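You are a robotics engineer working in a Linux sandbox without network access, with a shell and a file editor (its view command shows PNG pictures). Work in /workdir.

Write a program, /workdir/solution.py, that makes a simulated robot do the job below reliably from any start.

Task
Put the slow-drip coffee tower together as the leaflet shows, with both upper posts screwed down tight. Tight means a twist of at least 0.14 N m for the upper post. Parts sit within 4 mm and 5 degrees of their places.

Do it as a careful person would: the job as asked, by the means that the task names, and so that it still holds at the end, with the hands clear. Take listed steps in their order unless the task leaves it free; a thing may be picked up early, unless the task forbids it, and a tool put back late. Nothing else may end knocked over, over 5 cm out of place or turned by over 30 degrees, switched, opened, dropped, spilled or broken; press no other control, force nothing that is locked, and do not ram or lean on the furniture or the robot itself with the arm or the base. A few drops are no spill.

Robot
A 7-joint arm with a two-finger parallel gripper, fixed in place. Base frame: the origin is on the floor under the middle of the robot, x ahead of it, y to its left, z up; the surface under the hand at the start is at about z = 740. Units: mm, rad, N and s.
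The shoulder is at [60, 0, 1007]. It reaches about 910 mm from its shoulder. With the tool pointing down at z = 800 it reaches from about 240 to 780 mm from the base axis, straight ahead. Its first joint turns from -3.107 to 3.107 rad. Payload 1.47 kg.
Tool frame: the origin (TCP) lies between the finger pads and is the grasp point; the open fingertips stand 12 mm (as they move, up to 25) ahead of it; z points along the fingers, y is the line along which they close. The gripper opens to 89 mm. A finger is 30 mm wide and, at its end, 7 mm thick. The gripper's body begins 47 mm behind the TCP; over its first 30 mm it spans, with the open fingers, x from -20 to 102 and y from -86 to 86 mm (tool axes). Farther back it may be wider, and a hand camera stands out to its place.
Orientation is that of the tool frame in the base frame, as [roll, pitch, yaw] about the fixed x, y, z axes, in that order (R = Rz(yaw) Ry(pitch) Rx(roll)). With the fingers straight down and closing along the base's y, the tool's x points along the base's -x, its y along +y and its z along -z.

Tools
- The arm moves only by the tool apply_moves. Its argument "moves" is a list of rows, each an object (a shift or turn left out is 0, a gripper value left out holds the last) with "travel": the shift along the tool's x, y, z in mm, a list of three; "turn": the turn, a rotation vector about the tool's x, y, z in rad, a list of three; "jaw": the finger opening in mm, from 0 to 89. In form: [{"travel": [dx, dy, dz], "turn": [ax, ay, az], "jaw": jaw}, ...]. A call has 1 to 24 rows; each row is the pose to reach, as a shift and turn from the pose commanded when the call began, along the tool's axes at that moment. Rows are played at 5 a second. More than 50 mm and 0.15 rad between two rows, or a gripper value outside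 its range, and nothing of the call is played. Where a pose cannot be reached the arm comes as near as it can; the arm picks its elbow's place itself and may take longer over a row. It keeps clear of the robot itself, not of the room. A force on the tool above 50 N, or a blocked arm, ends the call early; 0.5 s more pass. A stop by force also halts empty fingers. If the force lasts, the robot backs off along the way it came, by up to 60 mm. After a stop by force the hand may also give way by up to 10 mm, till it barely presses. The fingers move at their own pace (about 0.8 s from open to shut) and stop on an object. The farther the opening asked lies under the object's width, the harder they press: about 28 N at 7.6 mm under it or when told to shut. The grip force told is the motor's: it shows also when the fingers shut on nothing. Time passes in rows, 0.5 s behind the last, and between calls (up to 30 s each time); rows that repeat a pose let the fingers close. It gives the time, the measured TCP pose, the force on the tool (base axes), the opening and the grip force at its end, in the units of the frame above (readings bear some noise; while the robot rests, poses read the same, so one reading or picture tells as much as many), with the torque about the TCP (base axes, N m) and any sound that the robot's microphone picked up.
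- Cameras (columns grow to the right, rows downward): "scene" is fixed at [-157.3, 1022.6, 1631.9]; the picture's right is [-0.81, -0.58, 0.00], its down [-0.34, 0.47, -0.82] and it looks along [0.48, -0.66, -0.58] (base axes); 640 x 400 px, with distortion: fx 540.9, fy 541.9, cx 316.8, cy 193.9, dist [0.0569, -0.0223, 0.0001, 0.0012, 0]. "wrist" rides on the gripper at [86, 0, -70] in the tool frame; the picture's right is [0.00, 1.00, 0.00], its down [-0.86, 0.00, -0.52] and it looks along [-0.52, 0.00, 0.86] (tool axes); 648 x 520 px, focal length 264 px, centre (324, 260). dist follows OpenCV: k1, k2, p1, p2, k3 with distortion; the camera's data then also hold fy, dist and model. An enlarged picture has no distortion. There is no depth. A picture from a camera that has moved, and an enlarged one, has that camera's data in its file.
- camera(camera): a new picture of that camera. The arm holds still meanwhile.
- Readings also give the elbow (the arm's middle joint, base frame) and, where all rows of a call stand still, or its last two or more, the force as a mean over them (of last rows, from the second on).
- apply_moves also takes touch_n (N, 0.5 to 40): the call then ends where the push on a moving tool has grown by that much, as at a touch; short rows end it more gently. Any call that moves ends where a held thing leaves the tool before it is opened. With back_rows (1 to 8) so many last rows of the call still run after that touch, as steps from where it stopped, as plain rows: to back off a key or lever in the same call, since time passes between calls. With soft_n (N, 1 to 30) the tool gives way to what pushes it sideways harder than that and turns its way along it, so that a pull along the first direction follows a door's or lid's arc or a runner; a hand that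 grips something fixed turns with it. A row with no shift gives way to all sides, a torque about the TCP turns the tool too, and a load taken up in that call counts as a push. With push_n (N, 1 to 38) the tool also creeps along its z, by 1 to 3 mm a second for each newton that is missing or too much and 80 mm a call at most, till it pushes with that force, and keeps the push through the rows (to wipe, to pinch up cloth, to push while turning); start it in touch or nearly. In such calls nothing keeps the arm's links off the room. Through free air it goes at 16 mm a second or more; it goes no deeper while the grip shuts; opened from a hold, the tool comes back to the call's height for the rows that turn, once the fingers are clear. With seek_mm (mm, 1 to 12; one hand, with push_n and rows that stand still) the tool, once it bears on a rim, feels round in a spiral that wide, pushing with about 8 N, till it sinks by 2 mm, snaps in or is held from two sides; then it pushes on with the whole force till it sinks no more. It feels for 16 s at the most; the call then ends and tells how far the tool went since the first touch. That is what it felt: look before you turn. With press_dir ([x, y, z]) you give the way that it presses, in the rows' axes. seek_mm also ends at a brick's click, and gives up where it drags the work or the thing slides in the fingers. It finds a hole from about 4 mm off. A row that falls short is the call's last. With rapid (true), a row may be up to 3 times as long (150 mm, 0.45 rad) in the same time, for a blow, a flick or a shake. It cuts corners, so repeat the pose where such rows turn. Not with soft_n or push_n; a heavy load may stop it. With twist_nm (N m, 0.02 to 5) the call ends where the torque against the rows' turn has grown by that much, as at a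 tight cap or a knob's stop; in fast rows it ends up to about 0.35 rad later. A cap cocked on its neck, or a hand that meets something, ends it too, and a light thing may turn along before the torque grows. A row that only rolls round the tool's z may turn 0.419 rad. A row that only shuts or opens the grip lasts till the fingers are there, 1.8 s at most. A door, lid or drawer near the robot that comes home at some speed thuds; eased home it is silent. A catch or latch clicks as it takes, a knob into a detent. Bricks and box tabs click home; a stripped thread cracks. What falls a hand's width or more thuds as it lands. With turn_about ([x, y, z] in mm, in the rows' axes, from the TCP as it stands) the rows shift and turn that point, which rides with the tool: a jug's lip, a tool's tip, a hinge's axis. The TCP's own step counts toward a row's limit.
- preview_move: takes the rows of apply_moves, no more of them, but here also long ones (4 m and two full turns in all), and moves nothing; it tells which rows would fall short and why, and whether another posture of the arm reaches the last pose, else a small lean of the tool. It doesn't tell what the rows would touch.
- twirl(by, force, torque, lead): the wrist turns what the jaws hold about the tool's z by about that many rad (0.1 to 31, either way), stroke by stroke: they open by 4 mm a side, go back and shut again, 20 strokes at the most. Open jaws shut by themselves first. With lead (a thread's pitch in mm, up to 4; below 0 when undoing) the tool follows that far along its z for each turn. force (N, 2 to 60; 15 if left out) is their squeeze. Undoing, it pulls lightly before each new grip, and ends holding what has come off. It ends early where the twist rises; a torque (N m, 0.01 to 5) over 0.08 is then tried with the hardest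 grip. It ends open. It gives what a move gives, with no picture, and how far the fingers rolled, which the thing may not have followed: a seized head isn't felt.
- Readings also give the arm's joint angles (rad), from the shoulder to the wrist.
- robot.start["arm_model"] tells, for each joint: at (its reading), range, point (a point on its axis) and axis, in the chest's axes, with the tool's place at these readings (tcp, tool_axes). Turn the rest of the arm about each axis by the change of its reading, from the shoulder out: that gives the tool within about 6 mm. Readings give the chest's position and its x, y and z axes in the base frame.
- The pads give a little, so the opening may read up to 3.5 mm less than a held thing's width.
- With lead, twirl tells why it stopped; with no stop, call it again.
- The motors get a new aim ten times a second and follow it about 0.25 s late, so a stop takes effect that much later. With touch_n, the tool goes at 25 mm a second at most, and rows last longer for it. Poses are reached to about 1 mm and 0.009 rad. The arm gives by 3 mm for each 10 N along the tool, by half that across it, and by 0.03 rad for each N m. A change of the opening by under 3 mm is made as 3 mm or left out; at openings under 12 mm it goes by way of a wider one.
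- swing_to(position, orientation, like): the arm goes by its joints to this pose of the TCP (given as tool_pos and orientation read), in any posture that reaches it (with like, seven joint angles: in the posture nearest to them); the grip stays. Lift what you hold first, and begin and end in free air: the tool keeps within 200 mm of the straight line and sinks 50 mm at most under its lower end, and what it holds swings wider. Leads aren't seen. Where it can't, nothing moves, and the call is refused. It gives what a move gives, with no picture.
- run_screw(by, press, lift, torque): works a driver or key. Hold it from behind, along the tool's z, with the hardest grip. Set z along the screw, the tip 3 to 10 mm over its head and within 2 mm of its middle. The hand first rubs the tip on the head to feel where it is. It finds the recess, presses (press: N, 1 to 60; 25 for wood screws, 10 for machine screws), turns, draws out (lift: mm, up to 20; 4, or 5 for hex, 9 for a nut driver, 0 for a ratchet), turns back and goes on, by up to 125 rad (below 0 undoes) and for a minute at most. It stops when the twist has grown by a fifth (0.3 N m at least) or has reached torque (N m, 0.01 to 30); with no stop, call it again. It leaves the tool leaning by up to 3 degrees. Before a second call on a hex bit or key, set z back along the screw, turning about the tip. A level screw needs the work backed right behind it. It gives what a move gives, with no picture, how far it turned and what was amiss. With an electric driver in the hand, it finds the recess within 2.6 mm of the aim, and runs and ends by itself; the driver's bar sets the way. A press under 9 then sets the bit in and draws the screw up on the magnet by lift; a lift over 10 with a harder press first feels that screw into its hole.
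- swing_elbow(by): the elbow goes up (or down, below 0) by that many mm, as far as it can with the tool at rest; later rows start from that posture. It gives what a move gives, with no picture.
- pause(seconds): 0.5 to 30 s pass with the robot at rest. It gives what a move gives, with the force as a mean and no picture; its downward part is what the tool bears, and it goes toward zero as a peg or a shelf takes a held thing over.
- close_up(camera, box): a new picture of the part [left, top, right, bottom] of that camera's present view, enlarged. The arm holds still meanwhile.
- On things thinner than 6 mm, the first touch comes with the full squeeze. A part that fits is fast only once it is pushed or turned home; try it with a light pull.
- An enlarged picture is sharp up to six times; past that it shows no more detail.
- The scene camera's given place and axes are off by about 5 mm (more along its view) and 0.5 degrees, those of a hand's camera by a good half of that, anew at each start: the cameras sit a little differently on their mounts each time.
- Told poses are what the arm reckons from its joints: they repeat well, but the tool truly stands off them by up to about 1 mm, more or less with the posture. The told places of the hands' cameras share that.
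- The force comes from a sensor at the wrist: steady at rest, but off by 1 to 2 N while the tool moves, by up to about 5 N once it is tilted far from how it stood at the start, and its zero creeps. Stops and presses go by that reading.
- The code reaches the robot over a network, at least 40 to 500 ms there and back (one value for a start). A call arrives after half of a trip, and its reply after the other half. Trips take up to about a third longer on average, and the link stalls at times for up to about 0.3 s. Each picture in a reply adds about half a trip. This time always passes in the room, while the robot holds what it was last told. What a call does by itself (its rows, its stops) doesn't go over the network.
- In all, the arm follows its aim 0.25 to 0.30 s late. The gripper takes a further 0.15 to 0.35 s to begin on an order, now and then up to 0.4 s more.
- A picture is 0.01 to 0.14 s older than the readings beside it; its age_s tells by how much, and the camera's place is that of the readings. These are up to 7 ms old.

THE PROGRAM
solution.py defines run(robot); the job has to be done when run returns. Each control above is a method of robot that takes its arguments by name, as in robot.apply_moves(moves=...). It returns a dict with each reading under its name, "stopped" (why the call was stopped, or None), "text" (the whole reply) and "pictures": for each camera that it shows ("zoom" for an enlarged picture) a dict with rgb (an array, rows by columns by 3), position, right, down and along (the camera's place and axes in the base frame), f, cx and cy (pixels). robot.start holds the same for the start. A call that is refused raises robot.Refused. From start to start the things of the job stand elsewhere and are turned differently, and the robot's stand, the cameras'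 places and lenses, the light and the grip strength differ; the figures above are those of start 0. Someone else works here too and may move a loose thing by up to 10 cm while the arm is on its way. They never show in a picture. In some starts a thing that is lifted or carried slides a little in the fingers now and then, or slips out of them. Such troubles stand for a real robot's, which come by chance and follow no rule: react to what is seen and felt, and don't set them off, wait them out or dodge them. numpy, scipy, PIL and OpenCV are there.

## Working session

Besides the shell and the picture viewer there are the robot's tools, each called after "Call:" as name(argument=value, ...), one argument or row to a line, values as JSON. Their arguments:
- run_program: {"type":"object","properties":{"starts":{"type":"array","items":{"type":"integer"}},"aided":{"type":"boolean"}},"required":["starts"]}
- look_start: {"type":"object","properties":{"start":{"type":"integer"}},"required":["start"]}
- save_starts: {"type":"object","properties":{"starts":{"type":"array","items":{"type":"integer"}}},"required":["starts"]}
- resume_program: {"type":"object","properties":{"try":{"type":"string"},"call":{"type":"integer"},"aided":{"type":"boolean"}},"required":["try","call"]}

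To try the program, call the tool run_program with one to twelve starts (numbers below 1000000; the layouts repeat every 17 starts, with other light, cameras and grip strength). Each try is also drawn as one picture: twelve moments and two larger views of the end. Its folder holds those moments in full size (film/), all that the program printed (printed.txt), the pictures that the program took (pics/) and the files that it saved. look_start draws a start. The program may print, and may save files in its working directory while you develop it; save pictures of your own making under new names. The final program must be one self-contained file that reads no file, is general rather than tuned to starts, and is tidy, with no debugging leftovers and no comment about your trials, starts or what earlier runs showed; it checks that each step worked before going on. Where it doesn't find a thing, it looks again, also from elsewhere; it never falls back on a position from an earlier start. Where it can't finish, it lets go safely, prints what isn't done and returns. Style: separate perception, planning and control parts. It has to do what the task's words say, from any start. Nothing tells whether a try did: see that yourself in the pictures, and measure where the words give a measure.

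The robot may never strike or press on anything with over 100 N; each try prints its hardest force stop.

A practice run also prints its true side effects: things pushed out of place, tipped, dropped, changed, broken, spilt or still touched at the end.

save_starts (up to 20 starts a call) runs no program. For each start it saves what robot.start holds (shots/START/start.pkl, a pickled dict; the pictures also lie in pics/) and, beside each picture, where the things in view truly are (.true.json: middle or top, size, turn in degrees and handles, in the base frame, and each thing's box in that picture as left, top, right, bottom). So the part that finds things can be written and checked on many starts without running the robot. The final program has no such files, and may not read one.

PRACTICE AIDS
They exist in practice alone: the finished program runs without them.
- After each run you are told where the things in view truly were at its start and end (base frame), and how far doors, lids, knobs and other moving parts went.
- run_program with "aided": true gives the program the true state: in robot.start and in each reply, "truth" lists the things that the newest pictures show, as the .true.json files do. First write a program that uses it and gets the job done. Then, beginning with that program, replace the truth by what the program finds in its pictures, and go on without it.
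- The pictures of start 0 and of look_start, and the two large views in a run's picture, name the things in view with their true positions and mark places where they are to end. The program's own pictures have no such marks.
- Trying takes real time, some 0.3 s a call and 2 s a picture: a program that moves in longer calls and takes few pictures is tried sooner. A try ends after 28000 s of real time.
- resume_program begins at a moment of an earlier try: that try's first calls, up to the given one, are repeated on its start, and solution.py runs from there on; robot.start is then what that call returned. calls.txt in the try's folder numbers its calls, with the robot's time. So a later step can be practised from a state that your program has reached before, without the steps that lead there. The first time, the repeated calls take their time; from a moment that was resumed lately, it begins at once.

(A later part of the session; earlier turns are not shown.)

```bash
cd /workdir && cat src/5_planning.py
```

```text
# ======================================================================================
# Planning: reach, room, grasps and routes
# ======================================================================================

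STEP_SHIFT, STEP_TURN = 36.0, 0.125     # between two poses of a path
TIGHT, ROOMY = 1.5, 20.0                # the least clearance at a grasp or a seat, and on the way between them
LIFT = 22.0                             # takes a part out of its holder
CRUISING_HEIGHT = 95.0                  # above the table on long ways, in case a thing has been moved there
HEADROOM = 76.0                         # above the table, under the tower's lower shelf and what hangs from it
POST_GRIP = 71.0                        # the TCP's height above the shelf as the turning of a post begins


def line(start, end, shift=STEP_SHIFT, turn=STEP_TURN):
    """Poses along the straight way from start to end, the start left out."""
    length = max(np.linalg.norm((end - start)[:3, 3]) / shift, np.linalg.norm(turn_of(end @ inverse(start))) / turn)
    return [between(start, end, share) for share in np.linspace(0, 1, max(1, int(np.ceil(length))) + 1)[1:]]


def backed_off(tool, distance):
    return shifted(tool, -distance * tool[:3, 2])


def at_rest(thing):
    """A thing as it will lie once it is let go: upright, if it is tipped little enough to right itself."""
    rights_itself = angle_between(thing.axis, UP) < np.radians(thing.kind.rights_from + 1)
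    return stood_up(thing, thing.points[:, 2].min()) if rights_itself else thing


class Kinematics:
    """The arm's joints, with the elbow kept in the upright plane through the shoulder."""

    FREE_JOINTS = [0, 1, 3, 4, 5, 6]

    def __init__(self, start):
        model, chest = start["arm_model"], pose(start["chest position"], np.array(start["chest axes"]).T)
        self.zero, self.home = np.array(model["at"]), tool_pose(start)
        self.pivots, self.axes = apply(chest, np.array(model["point"])), unit(model["axis"] @ chest[:3, :3].T)
        self.low, self.high = (np.array(model["range"]) + [0.1, -0.1]).T
        self.low[[1, 3]], self.high[3] = (-1.4, 0.5), 2.95
        self.shoulder = self.pivots[1]

    def forward(self, joints):
        """The tool's pose, and a point on each joint's axis with the direction of that axis."""
        frame, pivots, axes = np.eye(4), [], []
        for pivot, axis, angle in zip(self.pivots, self.axes, joints - self.zero):
            pivots.append(apply(frame, pivot))
            axes.append(frame[:3, :3] @ axis)
            turn = rotation(axis * angle)
            frame = frame @ pose(pivot - turn @ pivot, turn)
        return frame @ self.home, np.array(pivots), np.array(axes)

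    def solve(self, tool, near=None):
        """Joint angles for a pose of the tool, or None if it is out of reach."""
        if near is None:
            near = np.array([heading(backed_off(tool, 200)[:3, 3] - self.shoulder), 0.1, 0, 1.6, 0, 1.3, 0])
            offset = inverse(self.forward(near)[0]) @ tool
            near[6] = np.arctan2(offset[1, 0] - offset[0, 1], offset[0, 0] + offset[1, 1])
        joints = np.clip(near, self.low, self.high)
        for _ in range(25):
            reached, pivots, axes = self.forward(joints)
            error = np.r_[(tool - reached)[:3, 3] / 300, cv2.Rodrigues(tool[:3, :3] @ reached[:3, :3].T)[0][:, 0]]
            if np.abs(error).max() < 1e-3:
                return joints
            slopes = np.c_[np.cross(axes, reached[:3, 3] - pivots) / 300, axes][self.FREE_JOINTS]
            change = slopes @ np.linalg.solve(slopes.T @ slopes + 1e-3 * np.eye(6), error)
            joints[self.FREE_JOINTS] += change / max(1.0, 2 * np.abs(change).max())
            joints = np.clip(joints, self.low, self.high)
        return None

    def at_ease(self, tool):
        """Joint angles for a pose that the arm reaches with something to spare, or None."""
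        joints = self.solve(tool)
        return joints if joints is not None and np.minimum(joints - self.low, self.high - joints).min() > 0.12 else None

    def underside(self, joints):
        """Points under the forearm and the wrist."""
        elbow, _, wrist, flange = self.forward(joints)[1][3:]
        spine = np.vstack([np.linspace(elbow, wrist, 12), np.linspace(wrist, flange, 5)])
        return (spine[:, None] + np.vstack([circle(55, -30, 25)[0], circle(25, -62, 25)[0]])).reshape(-1, 3)


class Terrain:
    """The height of whatever is on and round the table, as seen from above or from a lower ceiling."""

    CELL, MARGINS = PLAN_CELL / 3, (TIGHT, 3.0, 5.0, 8.0, 13.0, ROOMY)

    def __init__(self, table, things, ceiling=np.inf):
        self.table, self.things, self.ceiling = table, things, table.height + HEADROOM
        self.roofs = [thing for thing in things if thing.kind is SHELF and thing.frame[2, 3] > self.ceiling]
        self.heights = np.kron(table.height + table.surroundings, np.ones((3, 3))).astype(np.float32)
        for points in (thing.points for thing in things):
            points = points[points[:, 2] < ceiling]
            np.maximum.at(self.heights, self.cells(points), points[:, 2])
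        self.heights = cv2.morphologyEx(self.heights, cv2.MORPH_CLOSE, np.ones((3, 3), np.uint8))
        self.grown, heights, done = {}, self.heights, 0
        for margin in self.MARGINS:
            heights = cv2.dilate(heights, disc(round(margin / self.CELL) - done))
            self.grown[margin], done = heights + margin, round(margin / self.CELL)

    @cached_property
    def beneath(self):
        return Terrain(self.table, self.things, self.ceiling)

    def cells(self, points):
        whole = ((points[..., :2] - FLOOR_PLAN[0, 0, :2]) / self.CELL + 1.5).astype(int)
        whole = np.clip(whole, 0, np.array(self.heights.shape) - 1)
        return whole[..., 0], whole[..., 1]

    def open_spot(self):
        """The middle of a wide, flat and handy patch of the table or of a board."""
        table, spots = self.table, []
        for height in (table.height, table.height + BOARD_TOP):
            flat = np.uint8(table.top & (np.abs(self.heights[1::3, 1::3] - height) < 2))
            width = np.minimum(PLAN_CELL * cv2.distanceTransform(flat, cv2.DIST_L2, 3), 90)
            merit = width - np.abs(np.linalg.norm(FLOOR_PLAN, axis=2) - 520) / 8
            spots.append((merit.max(), FLOOR_PLAN.reshape(-1, 3)[merit.argmax()] + height * UP))
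        return max(spots, key=lambda spot: spot[0])[1]

    def room(self, points):
        """The widest of the margins that all these points keep, or 0."""
        cells, kept = self.cells(points), 0.0
        for margin in self.MARGINS:
            if (points[:, 2] < self.grown[margin][cells]).any():
                break
            kept = margin
        return kept

    def room_beneath(self, points):
        """The same for points that may be under the tower's shelves."""
        low = points[:, 2] < self.ceiling - 4
        return min(self.room(points[~low]), self.beneath.room(points[low])) if self.roofs else self.room(points)

    def covers(self, points):
        """Whether any of these points is under a shelf of the tower."""
        low = points[points[:, 2] < self.ceiling] * [1, 1, 0]
        return any((roof.distance(low + roof.middle[2] * UP) < 6).any() for roof in self.roofs)


@dataclass(eq=False)
class Hold:
    """A way to have a part in the fingers."""

    kind: Kind
    frame: np.ndarray       # the part's pose in the tool frame
    width: float
    cost: float = 0.0

    @cached_property
    def points(self):
        return apply(self.frame, self.kind.shape.points)

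    @property
    def depth(self):
        """How far the hand has to back off for the fingers to be clear of the part."""
        return fingertip(self.width) - self.points[np.abs(self.points[:, 0]) < 30, 2].min() + 8

    def tool_for(self, frame, like):
        """The tool's pose that puts the part in this frame, spun about its axis to stay nearest to another pose."""
        held = like @ self.frame
        if self.kind.round:
            frame = pose(frame[:3, 3], held[:3, :3] @ axes_along(frame[:3, 2] @ held[:3, :3]))
        elif frame[:3, 0] @ held[:3, 0] < 0:
            frame = frame @ turned(np.pi * UP)
        return frame @ inverse(self.frame)

    def can_lift(self, frame):
        """Whether a part in this frame can be held so without the fingers pointing upward."""
        return abs(angle_between(self.frame[:3, 2], -UP) - angle_between(frame[:3, 2], UP)) < np.pi / 2 + 0.05

    @cached_property
    def fits(self):
        """Whether the hand can slide onto the part, and touches it with the pads alone even if a little off."""
        def gap(opening, shift):
            return self.kind.shape.distance(apply(inverse(self.frame), hand_points(opening) + shift)).min()

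        return (all(gap(self.width + 1.6, off * self.frame[:3, 2]) > 0.3 for off in (-2.2, 2.2))
                and all(gap(self.width + 6, -back * UP) > 1.7 for back in (0, 6, 12, 20)))


@cache
def holds(kind):
    """The ways to hold a kind of part, the best first: square, deep and in the middle of the pads."""
    found = {}
    offsets = (0, -7, 7, -11, 11) if kind.round else (0, -25, 25, -50, 50, -75, 75, -100, 100, -110, 110)
    pitches = range(-165, 181, 15) if kind.round else range(-45, 46, 15)
    for (width, low, high), degrees, offset in product(kind.grips, pitches, offsets):
        pitch, tip = np.radians(degrees), fingertip(width)
        axes = rotation(pitch * Y) @ rotation(np.pi * Y)
        lowest = max(low, high - 30) if abs(degrees) < 50 else low
        border = min(3, (high - low) / 2)
        for height, inset in product(spread(lowest + border, high - border, 12), (2, 3.5, 5.5, 7.5, 11, 17)):
            aside = offset * X if kind.round else axes @ (offset * X)
            hold = Hold(kind, pose(aside + (tip - inset) * UP - height * axes[:, 2], axes), width)
            strip = lattice([0] if kind.round else np.arange(-124, 125, 4), [0], np.arange(low + 0.25, high, 0.5))
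            x, _, z = apply(hold.frame, strip).T
            on_pad = (np.abs(x) < 13.5) & (z < tip - 1.2) & (z > tip - 38)
            contact = 0.5 * on_pad.sum() * (1 if kind.round else 0.3)
            if contact >= min(6.5, high - low):
                hold.cost = (1.2 * abs(pitch) + 14 / min(contact, 24) + abs(x[on_pad].mean()) / 15
                             + abs(offset) / 40 * (not kind.round) + 0.3 * (width != kind.grips[0][0]))
                found.setdefault((width, degrees, *np.round(hold.frame[:3, 3] / 1.5)), hold)
    return sorted(found.values(), key=lambda hold: hold.cost)


@dataclass
class Stance:
    """A pose of the tool at a grasp or a seat, and how wide the fingers open there."""

    tool: np.ndarray
    opening: float
    cost: float = 0.0
    tuck: float = 0.0       # how far the hand has to back off before there is nothing above it


@dataclass
class Transfer:
    hold: Hold
    pick: Stance
    seat: np.ndarray
    place: Stance

    @property
    def cost(self):
        return self.hold.cost + self.pick.cost + self.place.cost


@dataclass
class Route:
    """Poses of the tool: up out of a cramped place, legs through open air (with joint angles), and down into another."""

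    out: list
    legs: list
    down: list


class Planner:
    def __init__(self, kinematics):
        self.kinematics = kinematics

    def reaches(self, tool, terrain):
        joints = self.kinematics.at_ease(tool)
        return joints is not None and terrain.room(self.kinematics.underside(joints)) >= 8

    def access(self, tool, hold, opening, terrain, tucks):
        """The room for the hand at a grasp and on its way out, with the first of these tucks that frees it."""
        hand, room = hand_points(hold.width, opening), ROOMY
        for tuck in tucks:
            frame = backed_off(tool, tuck)
            room = terrain.room_beneath(apply(frame, hand[::9])) and min(room, terrain.room_beneath(apply(frame, hand)))
            held = apply(frame, hold.points)
            if not room or (tuck and not terrain.room_beneath(held + 4 * UP)):
                break
            if not terrain.covers(np.vstack([apply(frame, hand), held])):
                return min(room, terrain.room(apply(backed_off(tool, max(tuck, hold.depth)), hand))), tuck
        return 0.0, 0.0

    def stance(self, frame, hold, terrain, rise, limit=np.inf, tucks=(0,)):
        """The best stance for a part with this pose and hold, from which the hand can also rise so far."""
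        if hold.kind.round:
            frame = pose(frame[:3, 3], axes_along(frame[:3, 2]))
            spins = heading(frame[:3, 2]) + np.arange(24) * np.pi / 12
            attitudes = [turned(spin * UP) for spin in spins]
        else:
            attitudes = [np.eye(4), turned(np.pi * UP)]
        options = []
        for attitude in attitudes:
            tool = frame @ attitude @ inverse(hold.frame)
            outward = unit((tool[:3, 3] - self.kinematics.shoulder) * [1, 1, 0])
            cost = 0.5 * (1 - tool[:3, 0] @ unit(outward + UP)) + (1 + tool[2, 2]) * (1.5 - outward @ tool[:3, 2])
            cost += abs(tool[2, 1])
            if tool[2, 2] < 0.05 and cost < limit:
                for gap, dearer in ((6, 0), (3.5, 0.6)):
                    room, tuck = self.access(tool, hold, hold.width + 2 * gap, terrain, tucks)
                    if room:
                        options.append(Stance(tool, hold.width + 2 * gap, cost + dearer + 5 / room + tuck / 40, tuck))
                    if room >= 8:
                        break
        for option in sorted(options, key=lambda option: option.cost):
            if option.cost < limit and all(self.reaches(tool, terrain) for tool in (
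                    shifted(backed_off(option.tool, option.tuck), rise * UP), option.tool,
                    backed_off(option.tool, max(option.tuck, hold.depth)))):
                return option
        return None

    def grasp(self, part, hold, terrain, limit=np.inf):
        """The best stance for taking a part with this hold, or None."""
        if hold.can_lift(part.frame) and hold.fits:
            return self.stance(part.frame, hold, terrain, LIFT, limit, range(0, 101, 10))
        return None

    def transfer(self, part, seat, terrain, choice=None):
        """The best way to take a part to a seat, by any hold or by one of a choice; None if there is none."""
        best, least = None, np.inf
        for hold in choice or holds(part.kind):
            if hold.cost + 0.8 < least and hold.can_lift(seat):
                pick = self.grasp(part, hold, terrain, least - hold.cost - 0.4)
                place = pick and self.stance(seat, hold, terrain, part.kind.entry + 12, least - hold.cost - pick.cost)
                if place:
                    best = Transfer(hold, pick, seat, place)
                    least = best.cost
        return best

    def can_grasp(self, part, terrain):
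        return any(self.grasp(part, hold, terrain) for hold in holds(part.kind))

    def removal(self, part, berths, terrain, seat=None):
        """The way to the first of these berths that a part can be taken to, if possible one that leads on to a seat."""
        choice, first = [hold for hold in holds(part.kind) if self.grasp(part, hold, terrain)], None
        for berth in berths if choice else ():
            transfer = self.transfer(part, berth, terrain, choice)
            if transfer and (seat is None or self.transfer(at_rest(Thing(part.kind, berth)), seat, terrain)):
                return transfer
            first = first or transfer
        return first

    def over_post(self, seat):
        """The pose for turning a post: along its axis, or leaning as little as the arm's reach demands; or None."""
        outward = level(heading(seat[:3, 3] - self.kinematics.shoulder))
        upright = rotation(heading(outward) * UP) @ rotation(np.pi * X)
        tools = (pose(apply(seat, POST_GRIP * UP), rotation(lean * np.cross(outward, UP)) @ upright)
                 for lean in np.radians(np.arange(7)))
        return next((tool for tool in tools if self.kinematics.at_ease(tool) is not None), None)

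    def climb(self, tool, body, terrain):
        """Poses straight above the tool, drawn in or out where the arm's reach demands it, with their joint angles."""
        inward = unit((self.kinematics.shoulder - tool[:3, 3]) * [1, 1, 0])
        ladder, joints = [], None
        for _ in range(14):
            for draw in (0, 10, -10, 22, -22, 35):
                rung = shifted(tool, 25 * UP * bool(ladder) + draw * inward)
                joints = self.kinematics.solve(rung, ladder[-1][1] if ladder else None)
                if joints is not None and (not draw or not ladder or terrain.room(apply(rung, body)) >= 3):
                    break
            else:
                return ladder
            tool = rung
            ladder.append((tool, joints))
        return ladder

    def route(self, start, goal, body, terrain):
        """The way up from the start, over all that is in the way and down to the goal, or None."""
        up, down = self.climb(start, body, terrain), self.climb(goal, body, terrain)
        clear = [next((k for k, (tool, _) in enumerate(ladder) if terrain.room(apply(tool, body)) >= ROOMY), None)
                 for ladder in (up, down)]
        if None in clear:
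            return None
        lowest = min(up[clear[0]][0][2, 3], down[clear[1]][0][2, 3])
        if np.linalg.norm((goal - start)[:2, 3]) > 220:
            lowest = max(lowest, terrain.table.height + CRUISING_HEIGHT - (body @ start[2, :3]).min())
        for height in np.arange(0, 400, 25) + lowest:
            top = [max(first, sum(tool[2, 3] < height for tool, _ in ladder[:-1]))
                   for first, ladder in zip(clear, (up, down))]
            crossing = self.arc(up[top[0]][1], down[top[1]][1], body, terrain)
            if crossing:
                return Route([tool for tool, _ in up[1:clear[0] + 1]],
                             [up[clear[0] + 1:top[0] + 1], crossing, down[clear[1]:top[1]][::-1]],
                             [tool for tool, _ in down[:clear[1]][::-1]])
        return None

    def arc(self, start, end, body, terrain):
        """The tool's poses, with the joint angles, as these turn evenly from start to end; None if that isn't clear."""
        poses = []
        for joints in np.linspace(start, end, 2 + int(np.abs(end - start) @ [40, 40, 0, 30, 12, 14, 9])):
            tool = self.kinematics.forward(joints)[0]
            if terrain.room(apply(tool, body)) < ROOMY or terrain.room(self.kinematics.underside(joints)) < 8:
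                return None
            poses.append((tool, joints))
        return poses

    def aimed(self, eye, target, mount):
        """The tool's pose that puts the camera at the eye, with the target in view ahead of the fingers."""
        outward = level(heading(eye - self.kinematics.shoulder))
        side, ray = np.cross(UP, outward), unit(target - eye)
        ray = unit(ray - 0.7 * (ray @ side) * side)
        across = unit(np.cross(ray, outward))
        axes = np.c_[np.cross(across, ray), across, ray] @ rotation(0.24 * Y)
        return pose(eye - axes @ mount[:3, 3], axes)

    def vantage(self, target, bearing, distance, mount, terrain):
        """A pose for a slanting look at the target from about that bearing (0 is from beyond it), or None."""
        options = product(np.arange(-4, 5) * 0.35, (0.62, 0.4, 0.2), (0, 60, 130, 220))
        for turn, slant, farther in sorted(options, key=lambda option: np.abs(option) @ [1, -3, 1 / 150]):
            away = level(heading(target - self.kinematics.shoulder) + bearing + turn)
            eye = target + (distance + farther) * (np.sin(slant) * away + np.cos(slant) * UP)
            tool = self.aimed(eye, target, mount)
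            if terrain.room(apply(tool, hand_points(WIDEST_OPENING))) >= ROOMY and self.reaches(tool, terrain):
                return tool
        return None

    def lookouts(self, tool, body, held, target, sight_from, terrain, others, last=None):
        """Two poses near the tool's and turned like it, from which the camera sees the target from apart."""
        options, probes = [], target.probes
        asides = [np.zeros(3)] + [far * level(heading(tool[:3, 1]) + k * np.pi / 4) for far in (50, 100) for k in range(8)]
        for aside, rise in product(asides, (20, 60, 110, 170)):
            candidate = shifted(tool, aside + rise * UP)
            if terrain.room(apply(candidate, body[::5])) >= ROOMY:
                sight = sight_from(candidate)
                if held:
                    sight.mask(Thing(held.kind, candidate @ held.frame))
                shown = probes[sight.shows(probes, others)]
                if len(shown) > 3:
                    options.append((len(shown) / np.linalg.norm(sight.eye - target.middle) ** 0.5, candidate))
        chosen = [] if last is None else [last]
        while len(chosen) < 2:
            rays = [sight_from(candidate).eye - target.middle for candidate in chosen]
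            options.sort(key=lambda option: -option[0] * np.prod(
                [min(angle_between(ray, sight_from(option[1]).eye - target.middle), 0.55) for ray in rays]))
            best = next((candidate for _, candidate in options if self.reaches(candidate, terrain)
                         and terrain.room(apply(candidate, body)) >= ROOMY), None)
            if best is None:
                break
            chosen.insert(0, best)
        return chosen
```

```bash
cd /workdir && cat src/6_control.py
```

```text
# ======================================================================================
# Control
# ======================================================================================

class Trouble(Exception):
    """Something has not gone as planned."""


class Arm:
    """The robot's moves and the hand's readings.

    Rows count from the pose last commanded, which the hand only reaches to within a millimetre. That pose,
    the aim, is reckoned from the rows sent and from the readings since the last stop.
    """

    def __init__(self, robot):
        self.robot = robot
        self.note(robot.start)
        self.reckon()

    def note(self, reply):
        self.tool, self.joints = tool_pose(reply), np.array(reply["joint angles"])
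        self.opening, self.force = reply["opening"], np.array(reply["wrist_force"])
        return reply

    def reckon(self, sent=None):
        if sent is None or self.off_by(sent) > 3:
            self.aim, self.readings = self.tool, 1
        else:
            self.readings = min(self.readings + 1, 8)
            self.aim = between(sent, self.tool, 1 / self.readings)

    def off_by(self, target):
        """How far the hand is from a pose, at its worst within a finger's length."""
        error = inverse(self.tool) @ target
        return np.linalg.norm(error[:3, 3]) + 60 * np.linalg.norm(turn_of(error))

    def play(self, poses, **options):
        """Plays the poses as rows; gives why they were stopped, if they were."""
        while poses:
            batch, poses = poses[:24], poses[24:]
            steps = [inverse(self.aim) @ target for target in batch]
            rows = [{"travel": step[:3, 3].tolist(), "turn": turn_of(step).tolist()} for step in steps]
            stopped = self.note(self.robot.apply_moves(moves=rows, **options))["stopped"]
            self.reckon(None if stopped else batch[-1])
            if stopped or (poses and self.off_by(batch[-1]) > 8):
                return stopped or "the arm lags behind"
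        return None

    def follow(self, path):
        """Goes along a path through free air, easing in and out."""
        if not path:
            return
        fine = [tool for a, b in zip([self.aim] + path, path) for tool in line(a, b, STEP_SHIFT / 8, STEP_TURN / 8)]
        rows = [fine[k] for k in range(min(3, len(fine) - 1), len(fine) - 3, 8)] + fine[-3:-2] + fine[-1:]
        stopped = self.play(rows)
        if stopped or self.off_by(path[-1]) > 15:
            raise Trouble(f"a move fell short ({stopped})")

    def feel(self, path, step=5.0, touch=6.0):
        """Goes slowly along a path; tells whether a touch stopped it."""
        rows = [tool for a, b in zip([self.aim] + path, path) for tool in line(a, b, step, 0.04)]
        return self.play(rows, touch_n=touch) is not None

    def lower(self, home):
        """Lowers the hand till it bears on something, giving way to lead-ins; tells how far short of home it is."""
        goal, short = shifted(home, -4 * UP), np.inf
        while True:
            self.feel([goal], 1.5, 5)
            before, short = short, (self.tool - home)[2, 3]
            if short < 1.5 or short > before - 0.7:
                return short
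            goal[:2, 3] = self.tool[:2, 3]

    def seek(self, home, push):
        """Feels round for the hole under the hand and presses down there; tells how far short of home it ends."""
        down = -UP @ self.aim[:3, :3]
        self.note(self.robot.apply_moves(moves=4 * [{}], push_n=push, seek_mm=3.0, press_dir=down.tolist()))
        self.reckon()
        return (self.tool - home)[2, 3]

    def jaw(self, opening):
        self.note(self.robot.apply_moves(moves=[{"jaw": float(opening)}]))

    def swing(self, tool, joints):
        """Goes by the joints to a pose, in the posture nearest to these; tells whether the robot would."""
        angles = Rotation.from_matrix(tool[:3, :3]).as_euler("xyz")
        try:
            reply = self.note(self.robot.swing_to(position=tool[:3, 3].tolist(), orientation=angles.tolist(),
                                                  like=joints.tolist()))
        except self.robot.Refused:
            return False
        self.aim, self.readings = (self.tool, 1) if reply["stopped"] else (tool, 4)
        return not reply["stopped"]

    def repose(self, joints):
        """Brings the arm back to a posture that it has strayed from, by small steps and with the tool in place."""
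        if abs(self.joints[2]) > 0.45 or abs(self.joints[4] - joints[4]) > 1.5:
            for like in np.linspace(self.joints, joints, 2 + int(np.abs(joints - self.joints).max() / 0.4))[1:]:
                self.swing(self.aim, like)

    def travel(self, leg):
        """Follows poses through open air in their postures, a few at a time where the wrist is nearly straight."""
        while leg:
            count = next((k + 1 for k, (_, joints) in enumerate(leg)
                          if abs(joints[5]) < 0.5 and np.abs(joints - leg[0][1]).max() > 0.35), len(leg))
            self.repose(leg[0][1])
            self.follow([tool for tool, _ in leg[:count]])
            self.repose(leg[count - 1][1])
            leg = leg[count:]

    def unwind(self):
        """Rolls the wrist back to the middle of its range."""
        self.follow([self.aim @ turned(-share * self.joints[6] * UP) for share in (0.5, 1.0)])

    def twirl(self, **arguments):
        reply = self.note(self.robot.twirl(**arguments))
        self.reckon()
        return reply


class Camera:
    """The hand camera."""

    def __init__(self, robot, arm):
        self.robot, self.arm, self.correction = robot, arm, np.eye(4)
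        picture = robot.start["pictures"]["wrist"]
        self.mount = inverse(arm.tool) @ camera_pose(picture)
        self.focal, self.centre = picture["f"], np.array([picture["cx"], picture["cy"]])
        self.size = np.array(picture["rgb"].shape[1::-1])

    def sight_from(self, tool):
        return Sight(tool @ self.mount @ self.correction, self.focal, self.centre, self.size, tool, self.arm.opening)

    def whole(self, aim):
        picture = self.robot.camera(camera="wrist")["pictures"]["wrist"]
        return View(picture, self.mount, self.correction, self.arm.opening, aim)

    def close_up(self, points, border):
        """An enlarged picture of these points and so many mm round them."""
        sight, aim = self.sight_from(self.arm.tool), points.mean(0)
        pixels, border = sight.project(points), border * self.focal / max(sight.depth(aim), 30)
        low, high = (np.clip(corner, 0, self.size) for corner in (pixels.min(0) - border, pixels.max(0) + border))
        extent = self.size * np.clip(((high - low) / self.size).max(), 0.2, 1)
        corner = np.clip((low + high - extent) / 2, 0, self.size - extent)
        picture = self.robot.close_up(camera="wrist", box=[*corner.tolist(), *(corner + extent).tolist()])
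        return View(picture["pictures"]["zoom"], self.mount, self.correction, self.arm.opening, aim)
```

```bash
cd /workdir && head -c 29000 src/7_job.py
```

```text
# ======================================================================================
# The job
# ======================================================================================

TIGHTENING_TORQUE, THREAD_PITCH, THREAD_LENGTH, POST_OPENING = 0.22, 1.0, 5.0, 36.0
FELT_WITHIN, SEATED_WITHIN, UPRIGHT_WITHIN = 2.0, 3.0, np.radians(4)
HOVER = 7.0
MOST_TRIES = 7                          # at any one step of the leaflet


class Workplace:
    """What is known to be where."""

    def __init__(self):
        self.steps, self.table, self.base = leaflet(), None, None
        self.boards, self.loose, self.placed = [], [], {}

    def things(self, *but):
        return [thing for thing in (self.base, *self.boards, *self.loose, *self.placed.values())
                if thing is not None and thing not in but]

    def near(self, thing):
        """The things round this one, except those that it is made up of."""
        return [other for other in self.things(thing) if other.distance(thing.middle) < 130 + thing.kind.shape.radius
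                and not (thing.kind is STAND and np.median(thing.distance(other.probes)) < 2)]

    def terrain(self, *but):
        return Terrain(self.table, self.things(*but))

    def missing(self, kind):
        return 2 - sum(thing.kind is kind for thing in self.things())

    def bearer(self, step):
        return self.placed.get(step.support, self.base)

    def landmark(self, step):
        """What to go by in finding the step's seat: its bearer, and with the base the posts once both are on."""
        posts = sum(part.kind is POST for part in self.placed.values())
        return Thing(STAND, self.base.frame) if posts == 2 and step.support is None else self.bearer(step)

    def seat(self, step):
        """Where the step's part belongs, going by what bears it."""
        along, height = (step.support.along, step.support.height) if step.support in self.placed else (0, 0)
        return self.bearer(step).frame @ pose([step.along - along, 0, step.height - height])

    def is_seated(self, step, part, slack=1):
        off = np.linalg.norm(part.middle - Thing(step.kind, self.seat(step)).middle)
        return (off < slack * SEATED_WITHIN + THREAD_LENGTH * (step.kind is POST)
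                and angle_between(part.axis, UP) < slack * UPRIGHT_WITHIN)

    def burdens(self, part):
        """The loose parts that lie on this one."""
        return [other for other in self.loose if other is not part and other.middle[2] > part.middle[2]
                and part.distance(other.points - 3 * UP).min() < min(0, part.distance(other.points).min() - 1)]

    def blockers(self, step):
        """The loose parts that lie in the step's seat or over it."""
        seated = Thing(step.kind, self.seat(step)).points[::3]
        way = np.vstack([seated + rise * UP for rise in (2, 12, 22, 32)])
        return [part for part in self.loose if part.distance(way).min() < -1]

    def berths(self, part):
        """Poses to set a part aside in, the handiest first: upright, tipped so as to right itself, lying, or as it is."""
        kind, berths = part.kind, []
        for board, (x, y) in product(self.boards if kind.spout else (), HOLDERS):
            holder = Thing(kind, board.frame @ pose([BOARDS[board.kind] * x, y, HOLDER_TOP - kind.entry]))
            if all(other.distance(holder.middle) > 55 for other in self.loose if other is not part):
                berths.append(holder.frame)
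        terrain, attitudes = self.terrain(part), []
        spot = terrain.open_spot()
        tilts = [90, 120] if kind.spout else sorted({0, kind.rights_from / 2, kind.rights_from, 90 * kind.round, 120 * kind.round})
        for tilt in np.radians(tilts):
            yaws = heading(spot) + np.radians([90, -90, 135, -135, 180, 0] if tilt or not kind.round else [0])
            attitudes += [rotation(yaw * UP) @ rotation(tilt * Y) for yaw in yaws]
        for axes in attitudes + [part.frame[:3, :3]]:
            thing = Thing(kind, pose(axes=axes))
            thing.frame = shifted(thing.frame, spot - [*thing.middle[:2], thing.points[:, 2].min()])
            berths += [thing.frame] * bool(terrain.room(thing.points + 5 * UP))
        return berths

    def move_tower(self, frame):
        if frame[:3, 0] @ self.base.frame[:3, 0] < 0:
            frame = frame @ turned(np.pi * UP)
        motion = frame @ inverse(self.base.frame)
        for thing in (self.base, *self.placed.values()):
            thing.frame = motion @ thing.frame

    def has_left_its_seat(self, step, views):
        """Whether the views speak plainly against a placed part being where it was put."""
        part = self.placed[step]
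        others = self.near(part)
        views = nearest_views(views, part, others)
        if len(views) < 2 or any(later.support is step for later in self.placed):
            return False
        there, seen = refine(part, views, FIXED, others, (2, 1)), refit(part, views, others)
        if self.is_seated(step, seen, slack=2):
            return seen.score < 0.6 * FOUND
        return there.score < 0.5 * FOUND or seen.score > max(FOUND, there.score + 0.1)

    def review(self, views):
        """Brings all this up to date from new views: refits what is there, strikes what is gone and seeks it."""
        base = Thing(BASE, self.base.frame)
        for base in [base] if confirm(base, views, self.near(self.base)) else self.table.find(BASE, 1, views, []):
            self.move_tower(base.frame)
        for board in self.boards:
            confirm(board, views, self.near(board))
        for step in reversed(self.steps):
            if step in self.placed and self.has_left_its_seat(step, views):
                self.loose.append(self.placed.pop(step))
        lost = [part for part in self.loose if not confirm(part, views, self.near(part))]
        self.loose = [part for part in self.loose if part not in lost]
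        for kind in filter(self.missing, PARTS):
            self.look_for(kind, views, [part for part in lost if part.kind is kind])
        for step in self.steps:
            if step not in self.placed and step.support in (None, *self.placed):
                for part in [part for part in self.loose if part.kind is step.kind and self.is_seated(step, part)][:1]:
                    self.loose.remove(part)
                    self.placed[step] = Thing(step.kind, self.seat(step))

    def look_for(self, kind, views, lost):
        """Looks for the missing parts of a kind, first where the lost ones were."""
        spots = [np.r_[thing.middle[:2], thing.points[:, 2].min()] for thing in lost]
        if kind is POST:
            pegs = [apply(board.frame, np.array([BOARDS[board.kind] * PEG[0], PEG[1], 0])) for board in self.boards]
            spots += [peg for peg in pegs if all(thing.distance(peg + 50 * UP) > 0 for thing in self.loose)]
        found = self.table.find(kind, self.missing(kind), views, self.things(), spots)
        self.loose += found
        if kind is SHELF and len(self.boards) < 2:
            boards = [self.table.board_under(shelf, views) for shelf in found]
            self.boards += [board for board in boards if board.score > 0.6 * FOUND]


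class Job:
    def __init__(self, robot):
        self.arm, self.kinematics, self.place = Arm(robot), Kinematics(robot.start), Workplace()
        self.camera, self.planner = Camera(robot, self.arm), Planner(self.kinematics)
        self.hold, self.taken_from, self.focus = None, None, None
        self.has_bearings, self.tight = False, set()

    # ---- getting about

    def body(self):
        """Points on the hand and on what it holds, in the tool frame."""
        hand = hand_points(round(self.arm.opening))
        return np.vstack([hand, self.hold.points]) if self.hold else hand

    def go(self, goal):
        """Takes the hand, with what it holds, over everything in the way to a pose."""
        route = self.planner.route(self.arm.aim, goal, self.body(), self.place.terrain())
        if route is None:
            raise Trouble("there is no clear way for the hand")
        self.arm.follow(route.out)
        for leg in route.legs:
            self.arm.travel(leg)
        if route.down and self.arm.feel(route.down):
            raise Trouble("the hand met something on its way down")

    def high_above(self, angle):
        """A pose for a wide view in that direction from the robot, and the spot that it looks at."""
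        foot = self.kinematics.shoulder * [1, 1, 0] + NOMINAL_TABLE * UP
        target = foot + 540 * level(angle)
        return self.planner.aimed(foot + 440 * level(angle) + 540 * UP, target, self.camera.mount), target

    def swing(self, tool):
        """Takes the hand, which is high up already, to another such pose from whatever posture the arm is in."""
        if not self.arm.swing(tool, self.kinematics.solve(tool)):
            self.arm.unwind()
            self.arm.follow([tool])

    def withdraw(self):
        """Takes the hand up and away from everything."""
        tool = self.high_above(heading(self.arm.tool[:3, 3] - self.kinematics.shoulder))[0]
        try:
            self.go(tool)
        except Trouble:
            self.arm.feel([shifted(self.arm.aim, max(0, tool[2, 3] - 60 - self.arm.aim[2, 3]) * UP)], touch=10)
            self.swing(tool)

    # ---- looking

    def overview(self, headings):
        """Whole pictures from high above."""
        views = []
        for angle in np.radians(headings):
            tool, target = self.high_above(angle)
            if views:
                self.arm.follow([tool])
            else:
                self.swing(tool)
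            views.append(self.camera.whole(target))
        return views

    def look_round(self, points, bearings, distance, border):
        """Pictures of these points from several sides."""
        views, target = [], (points.min(0) + points.max(0)) / 2
        if (self.arm.tool[:3, 3] - target) @ np.cross(UP, target) < 0:
            bearings = bearings[::-1]
        for bearing in bearings:
            tool = self.planner.vantage(target, bearing, distance, self.camera.mount, self.place.terrain())
            if tool is not None:
                self.go(tool)
                views.append(self.camera.close_up(points, border))
        return views

    def look_at(self, thing, tool, last=None):
        """Refits a thing from two close pictures, taken with the hand near this pose and turned like it."""
        views, others = [], self.place.near(thing)
        for lookout in self.planner.lookouts(tool, self.body(), self.hold, thing, self.camera.sight_from,
                                             self.place.terrain(), others, last):
            self.go(lookout)
            views.append(self.camera.close_up(thing.points, 15))
            if self.hold:
                views[-1].mask(Thing(self.hold.kind, self.arm.tool @ self.hold.frame))
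        seen = measure(thing, views, others)
        if seen is None:
            self.focus = thing.middle
            self.place.table.refuted.append(Thing(thing.kind, thing.frame))
            raise Trouble(f"a {thing.kind.name} is not where it was")
        return seen

    def get_bearings(self):
        """Finds the table, the base and the boards, and calibrates the camera on the base."""
        place, wide = self.place, []
        place.loose, place.boards = [], []
        for headings in ((-25, 0, 25, 50, 75), (62, 37, 12, -12, -37, -62)):
            wide += self.overview(headings)
            place.table = Table(wide)
            bases = place.table.find(BASE, 1, wide, [])
            if bases:
                break
        else:
            raise Trouble("the base is nowhere to be seen")
        place.base, views = bases[0], []
        for spin in (-2.2, -0.75, 0.75, 2.2):
            axes = rotation((heading(place.base.middle) + spin) * UP) @ rotation(np.pi * X)
            self.go(pose(place.base.frame[:3, 3] + 235 * UP, axes))
            views.append(self.camera.close_up(place.base.points, 12))
        views += self.look_round(place.base.points, (1.5, np.pi, -1.5), 270, 12) + wide
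        place.base = calibrate(place.base, views)[0]
        place.base, self.camera.correction = calibrate(place.base, views, self.feel_plate() - PLATE)
        place.table.height = place.base.frame[2, 3]
        place.table.trace(wide)
        place.loose = place.table.find(SHELF, 2, wide, [place.base])
        boards = [place.table.board_under(shelf, wide) for shelf in place.loose]
        place.boards = [board for board in boards if board.score > 0.6 * FOUND]
        self.has_bearings = True

    def feel_plate(self):
        """The height of the base's plate, from a light touch with the shut fingers."""
        base = self.place.base.frame
        across = base[:3, 1] * np.sign(base[:3, 1] @ base[:3, 3])
        tool = pose(base[:3, 3] + (PLATE + fingertip(0)) * UP, rotation(heading(across) * UP) @ rotation(np.pi * X))
        self.arm.jaw(0)
        self.go(shifted(tool, 8 * UP))
        touched = self.arm.feel([shifted(tool, -8 * UP)], 1.0, 4)
        height = self.arm.tool[2, 3] - fingertip(0)
        self.arm.feel([shifted(self.arm.aim, 20 * UP)])
        if not touched:
            raise Trouble("the base's plate is not where it was seen")
        return height

    def survey(self):
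        """Looks over the work area, ever more widely, till every part has been found."""
        place = self.place
        usual = [(zone.middle - 15 * place.table.back, 230) for zone in (place.base, *place.boards)]
        rounds = [(usual, 0.0), (place.table.zones(), 0.4), (usual, -0.5)]
        for zones, turn in rounds if self.focus is None else [([(self.focus, 160)], 0.0)] + rounds:
            views = []
            for middle, radius in sorted(zones, key=lambda zone: heading(zone[0])):
                area = circle(radius, place.table.height + 15, 50)[0] + middle * [1, 1, 0]
                views += self.look_round(area, np.array([1.15, 2.45, -2.45, -1.15]) + turn, 140 + 1.3 * radius, 0)
            place.review(views)
            if not any(map(place.missing, PARTS)):
                break
        self.focus = None

    # ---- handling parts

    def take(self, part, transfer):
        hold, tool, opening, tuck = transfer.hold, transfer.pick.tool, transfer.pick.opening, transfer.pick.tuck
        depth = max(hold.depth, tuck)
        self.arm.jaw(opening)
        seen = self.look_at(part, shifted(backed_off(tool, tuck), hold.depth * UP), backed_off(tool, depth + 12))
        tool, part.frame = seen.frame @ inverse(part.frame) @ tool, seen.frame
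        self.focus = part.middle
        if self.arm.feel([backed_off(tool, depth), tool]):
            if self.arm.off_by(tool) > 4:
                self.let_go(opening, depth)
                raise Trouble(f"the fingers met something beside a {part.kind.name}")
            self.arm.play([backed_off(self.arm.aim, 1.5)])
        grasped = inverse(self.arm.tool) @ part.frame
        self.arm.jaw(0)
        self.hold = Hold(part.kind, shifted(grasped, -apply(grasped, part.kind.shape.middle)[1] * Y), hold.width)
        way_out = [shifted(backed_off(self.arm.aim, back), rise * UP) for back, rise in ((0, 4), (tuck, 4), (tuck, LIFT))]
        if not self.holding() or self.arm.feel(way_out if tuck else way_out[2:], touch=15):
            self.let_go(opening, depth)
            raise Trouble(f"a {part.kind.name} could not be lifted")
        self.place.loose.remove(part)
        self.taken_from = part.frame

    def holding(self):
        return self.hold is not None and abs(self.arm.opening - self.hold.width) < 3.5

    def let_go(self, opening, depth):
        self.hold = None
        self.arm.jaw(opening)
        self.arm.feel([backed_off(self.arm.aim, depth + 12)])

    def check_hold(self):
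        """Sees how the part sits in the fingers now; tells whether it has slid."""
        if not self.holding():
            raise Trouble(f"a {self.hold.kind.name} has slipped out of the fingers")
        held = Thing(self.hold.kind, self.arm.tool @ self.hold.frame)
        seen = refit_in_hand(held, self.camera.close_up(held.points, 22))
        self.hold = Hold(seen.kind, inverse(self.arm.tool) @ seen.frame, self.hold.width)
        return np.linalg.norm(seen.points - held.points, axis=1).max() > 2.5

    def line_up(self, step, stance):
        """Brings the held part over its seat, as both are now seen; gives the stance with the part at home."""
        place, above = self.place, (step.kind.entry + HOVER) * UP
        seen = self.look_at(place.landmark(step), shifted(stance.tool, above))
        if step.support is None:
            place.move_tower(seen.frame)
        place.bearer(step).frame = seen.frame
        for look in range(5):
            if self.check_hold():
                stance = self.planner.stance(place.seat(step), self.hold, place.terrain(), above[2])
                if stance is None:
                    raise Trouble(f"a {step.kind.name} has slid too far in the fingers")
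            elif look:
                break
            self.go(shifted(self.hold.tool_for(place.seat(step), stance.tool), above))
        stance = Stance(self.hold.tool_for(place.seat(step), stance.tool), stance.opening)
        self.arm.feel([shifted(stance.tool, above)])
        return stance

    def put(self, step, stance):
        """Seats the held part, and sees that it sits right."""
        place, allowance = self.place, FELT_WITHIN + THREAD_LENGTH * (step.kind is POST)
        for push in (10.0, 16.0, 25.0):
            stance = self.line_up(step, stance)
            short = self.arm.lower(stance.tool)
            if short > allowance and self.holding():
                short = self.arm.seek(stance.tool, push)
            if short < allowance and self.holding():
                break
            self.arm.feel([shifted(self.arm.aim, (step.kind.entry + HOVER) * UP)], touch=15)
        else:
            raise Trouble(f"a {step.kind.name} does not go into its place")
        part = Thing(step.kind, place.seat(step))
        place.loose.append(part)
        self.focus = part.middle
        self.let_go(stance.opening, self.hold.depth)
        seen = refine(part, [self.camera.close_up(part.points, 12)], RESTING, place.near(part), CLOSE_REACHES)
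        if seen.score < FOUND or not place.is_seated(step, seen):
            raise Trouble(f"a {step.kind.name} does not sit right")
        place.loose.remove(part)
        place.placed[step] = part

    def set_down(self, frame, stance):
        """Sets the held part down off the tower, and finds out how it has come to rest."""
        self.go(shifted(self.hold.tool_for(frame, stance.tool), LIFT * UP))
        self.check_hold()
        home = self.hold.tool_for(frame, stance.tool)
        self.arm.feel([shifted(home, LIFT * UP)])
        if self.arm.lower(home) > 8 and self.hold.kind.spout and frame[2, 2] > 0.99:
            self.arm.seek(home, 10.0)
        part = Thing(self.hold.kind, self.arm.tool @ self.hold.frame)
        self.place.loose.append(part)
        self.focus = part.middle
        self.let_go(stance.opening, self.hold.depth)

    def clearing(self, parts, seat):
        """The part to set aside, with the way to do it: one of these, to lie more handily, or one that hems them in."""
        place, planner = self.place, self.planner
        for part in parts:
            if not place.burdens(part):
                yield part, planner.removal(part, place.berths(part), place.terrain(part), seat)
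        for part in parts:
            gaps = {other: other.distance(part.probes).min() for other in place.loose if other is not part}
            neighbours = sorted((other for other in gaps if gaps[other] < 90), key=gaps.get)
            culprits = [other for other in neighbours if planner.can_grasp(part, place.terrain(part, other))]
            for other in place.burdens(part) + culprits + neighbours:
                if not place.burdens(other):
                    berths = [berth for berth in place.berths(other) if part.distance(berth[:3, 3]) > 70]
                    yield other, planner.removal(other, berths, place.terrain(other))

    def make_room(self, parts, seat=None):
        for mover, transfer in self.clearing(parts, seat):
            if transfer:
                self.take(mover, transfer)
                self.set_down(transfer.seat, transfer.place)
                return self.survey()
        raise Trouble(f"no {parts[0].kind.name} can be reached")

    def fit(self, step):
        """Takes a part of the step's kind to its seat, or makes room for that."""
        place, seat = self.place, self.place.seat(step)
        blockers, parts = place.blockers(step), [part for part in place.loose if part.kind is step.kind]
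        if not parts:
            raise Trouble(f"no {step.kind.name} is to be found")
        for part in sorted(parts, key=lambda part: np.linalg.norm(part.middle - seat[:3, 3])):
            if not place.burdens(part) and blockers in ([], [part]):
                transfer = self.planner.transfer(part, seat, place.terrain(part))
                if transfer:
                    self.take(part, transfer)
                    return self.put(step, transfer.place)
        return self.make_room(blockers) if blockers else self.make_room(parts, seat)

    def tighten(self, step):
        """Screws an upper post down till it takes the torque, and sees that it has come down on the shelf."""
        place, post = self.place, self.place.placed[step]
        tool = self.planner.over_post(place.seat(step))
        if tool is None:
            raise Trouble("a post is too far off to be turned")
        self.focus = post.middle
        self.arm.jaw(POST_OPENING)
        self.go(tool)
        resists = any("twist" in (self.arm.twirl(
            by=31.0, force=15.0, torque=TIGHTENING_TORQUE, lead=THREAD_PITCH)["stopped"] or "") for _ in range(4))
        self.arm.jaw(POST_OPENING)
        self.arm.unwind()
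        seen = self.look_at(post, self.arm.aim)
        if not resists or (seen.frame - place.seat(step))[2, 3] > SEATED_WITHIN:
            raise Trouble("a post is not screwed down")
        post.frame = seen.frame
        self.tight.add(step)

    # ---- the whole

    def pending(self):
        self.tight &= set(self.place.placed)
        return [step for step in self.place.steps
                if step not in (self.tight if step.kind is POST else self.place.placed)]

    def inspect_tower(self):
        """Looks the finished tower over from all round."""
        points = np.vstack([thing.points[::20] for thing in (self.place.base, *self.place.placed.values())])
        self.place.review(self.look_round(points, (1.0, 2.0, np.pi, -2.0, -1.0), 330, 12))

    def empty_hand(self):
        """Sets down whatever is held: where it came from, in the open or, failing that, on what is under it."""
        try:
            if self.holding():
                terrain, held = self.place.terrain(), Thing(self.hold.kind, self.arm.tool @ self.hold.frame)
                for frame in [self.taken_from] + self.place.berths(held):
                    stance = self.planner.stance(frame, self.hold, terrain, LIFT)
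                    if stance:
                        return self.set_down(frame, stance)
        except Trouble as trouble:
            self.report(trouble)
        if self.holding():
            self.arm.feel([shifted(self.arm.aim, -400 * UP)], touch=4)
            self.let_go(self.hold.width + 12, self.hold.depth)
        if self.hold:
            self.hold, self.focus = None, self.arm.tool[:3, 3]
        return None

    def take_stock(self):
        """Empties the hand and finds out how things lie now."""
        self.empty_hand()
        if self.place.base:
            self.withdraw()
        if not self.has_bearings:
            self.get_bearings()
        self.survey()

    def assemble(self):
        """Works through the leaflet, taking stock anew after each trouble."""
        tries, informed = Counter(), False
        while self.pending() and tries[self.pending()[0]] < MOST_TRIES:
            tries[self.pending()[0]] += 1
            try:
                if not informed:
                    self.take_stock()
                informed = True
                for step in self.pending()[:1]:
                    if step in self.place.placed:
                        self.tighten(step)
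                    else:
                        self.fit(step)
                if not self.pending():
                    self.inspect_tower()
            except (Trouble, self.arm.robot.Refused) as trouble:
                self.report(trouble)
                informed = False

    def finish(self):
        """Leaves the hand empty and clear of everything."""
        try:
            self.empty_hand()
            if self.place.base:
                self.withdraw()
        except (Trouble, self.arm.robot.Refused) as trouble:
            self.report(trouble)

    def report(self, trouble):
        print(f"Trouble: {trouble}.")


def run(robot):
    job = Job(robot)
    job.assemble()
    job.finish()
    pending = job.pending()
    print("Not done: " + ", ".join(step.kind.name for step in pending) if pending else "The tower is complete.")
```

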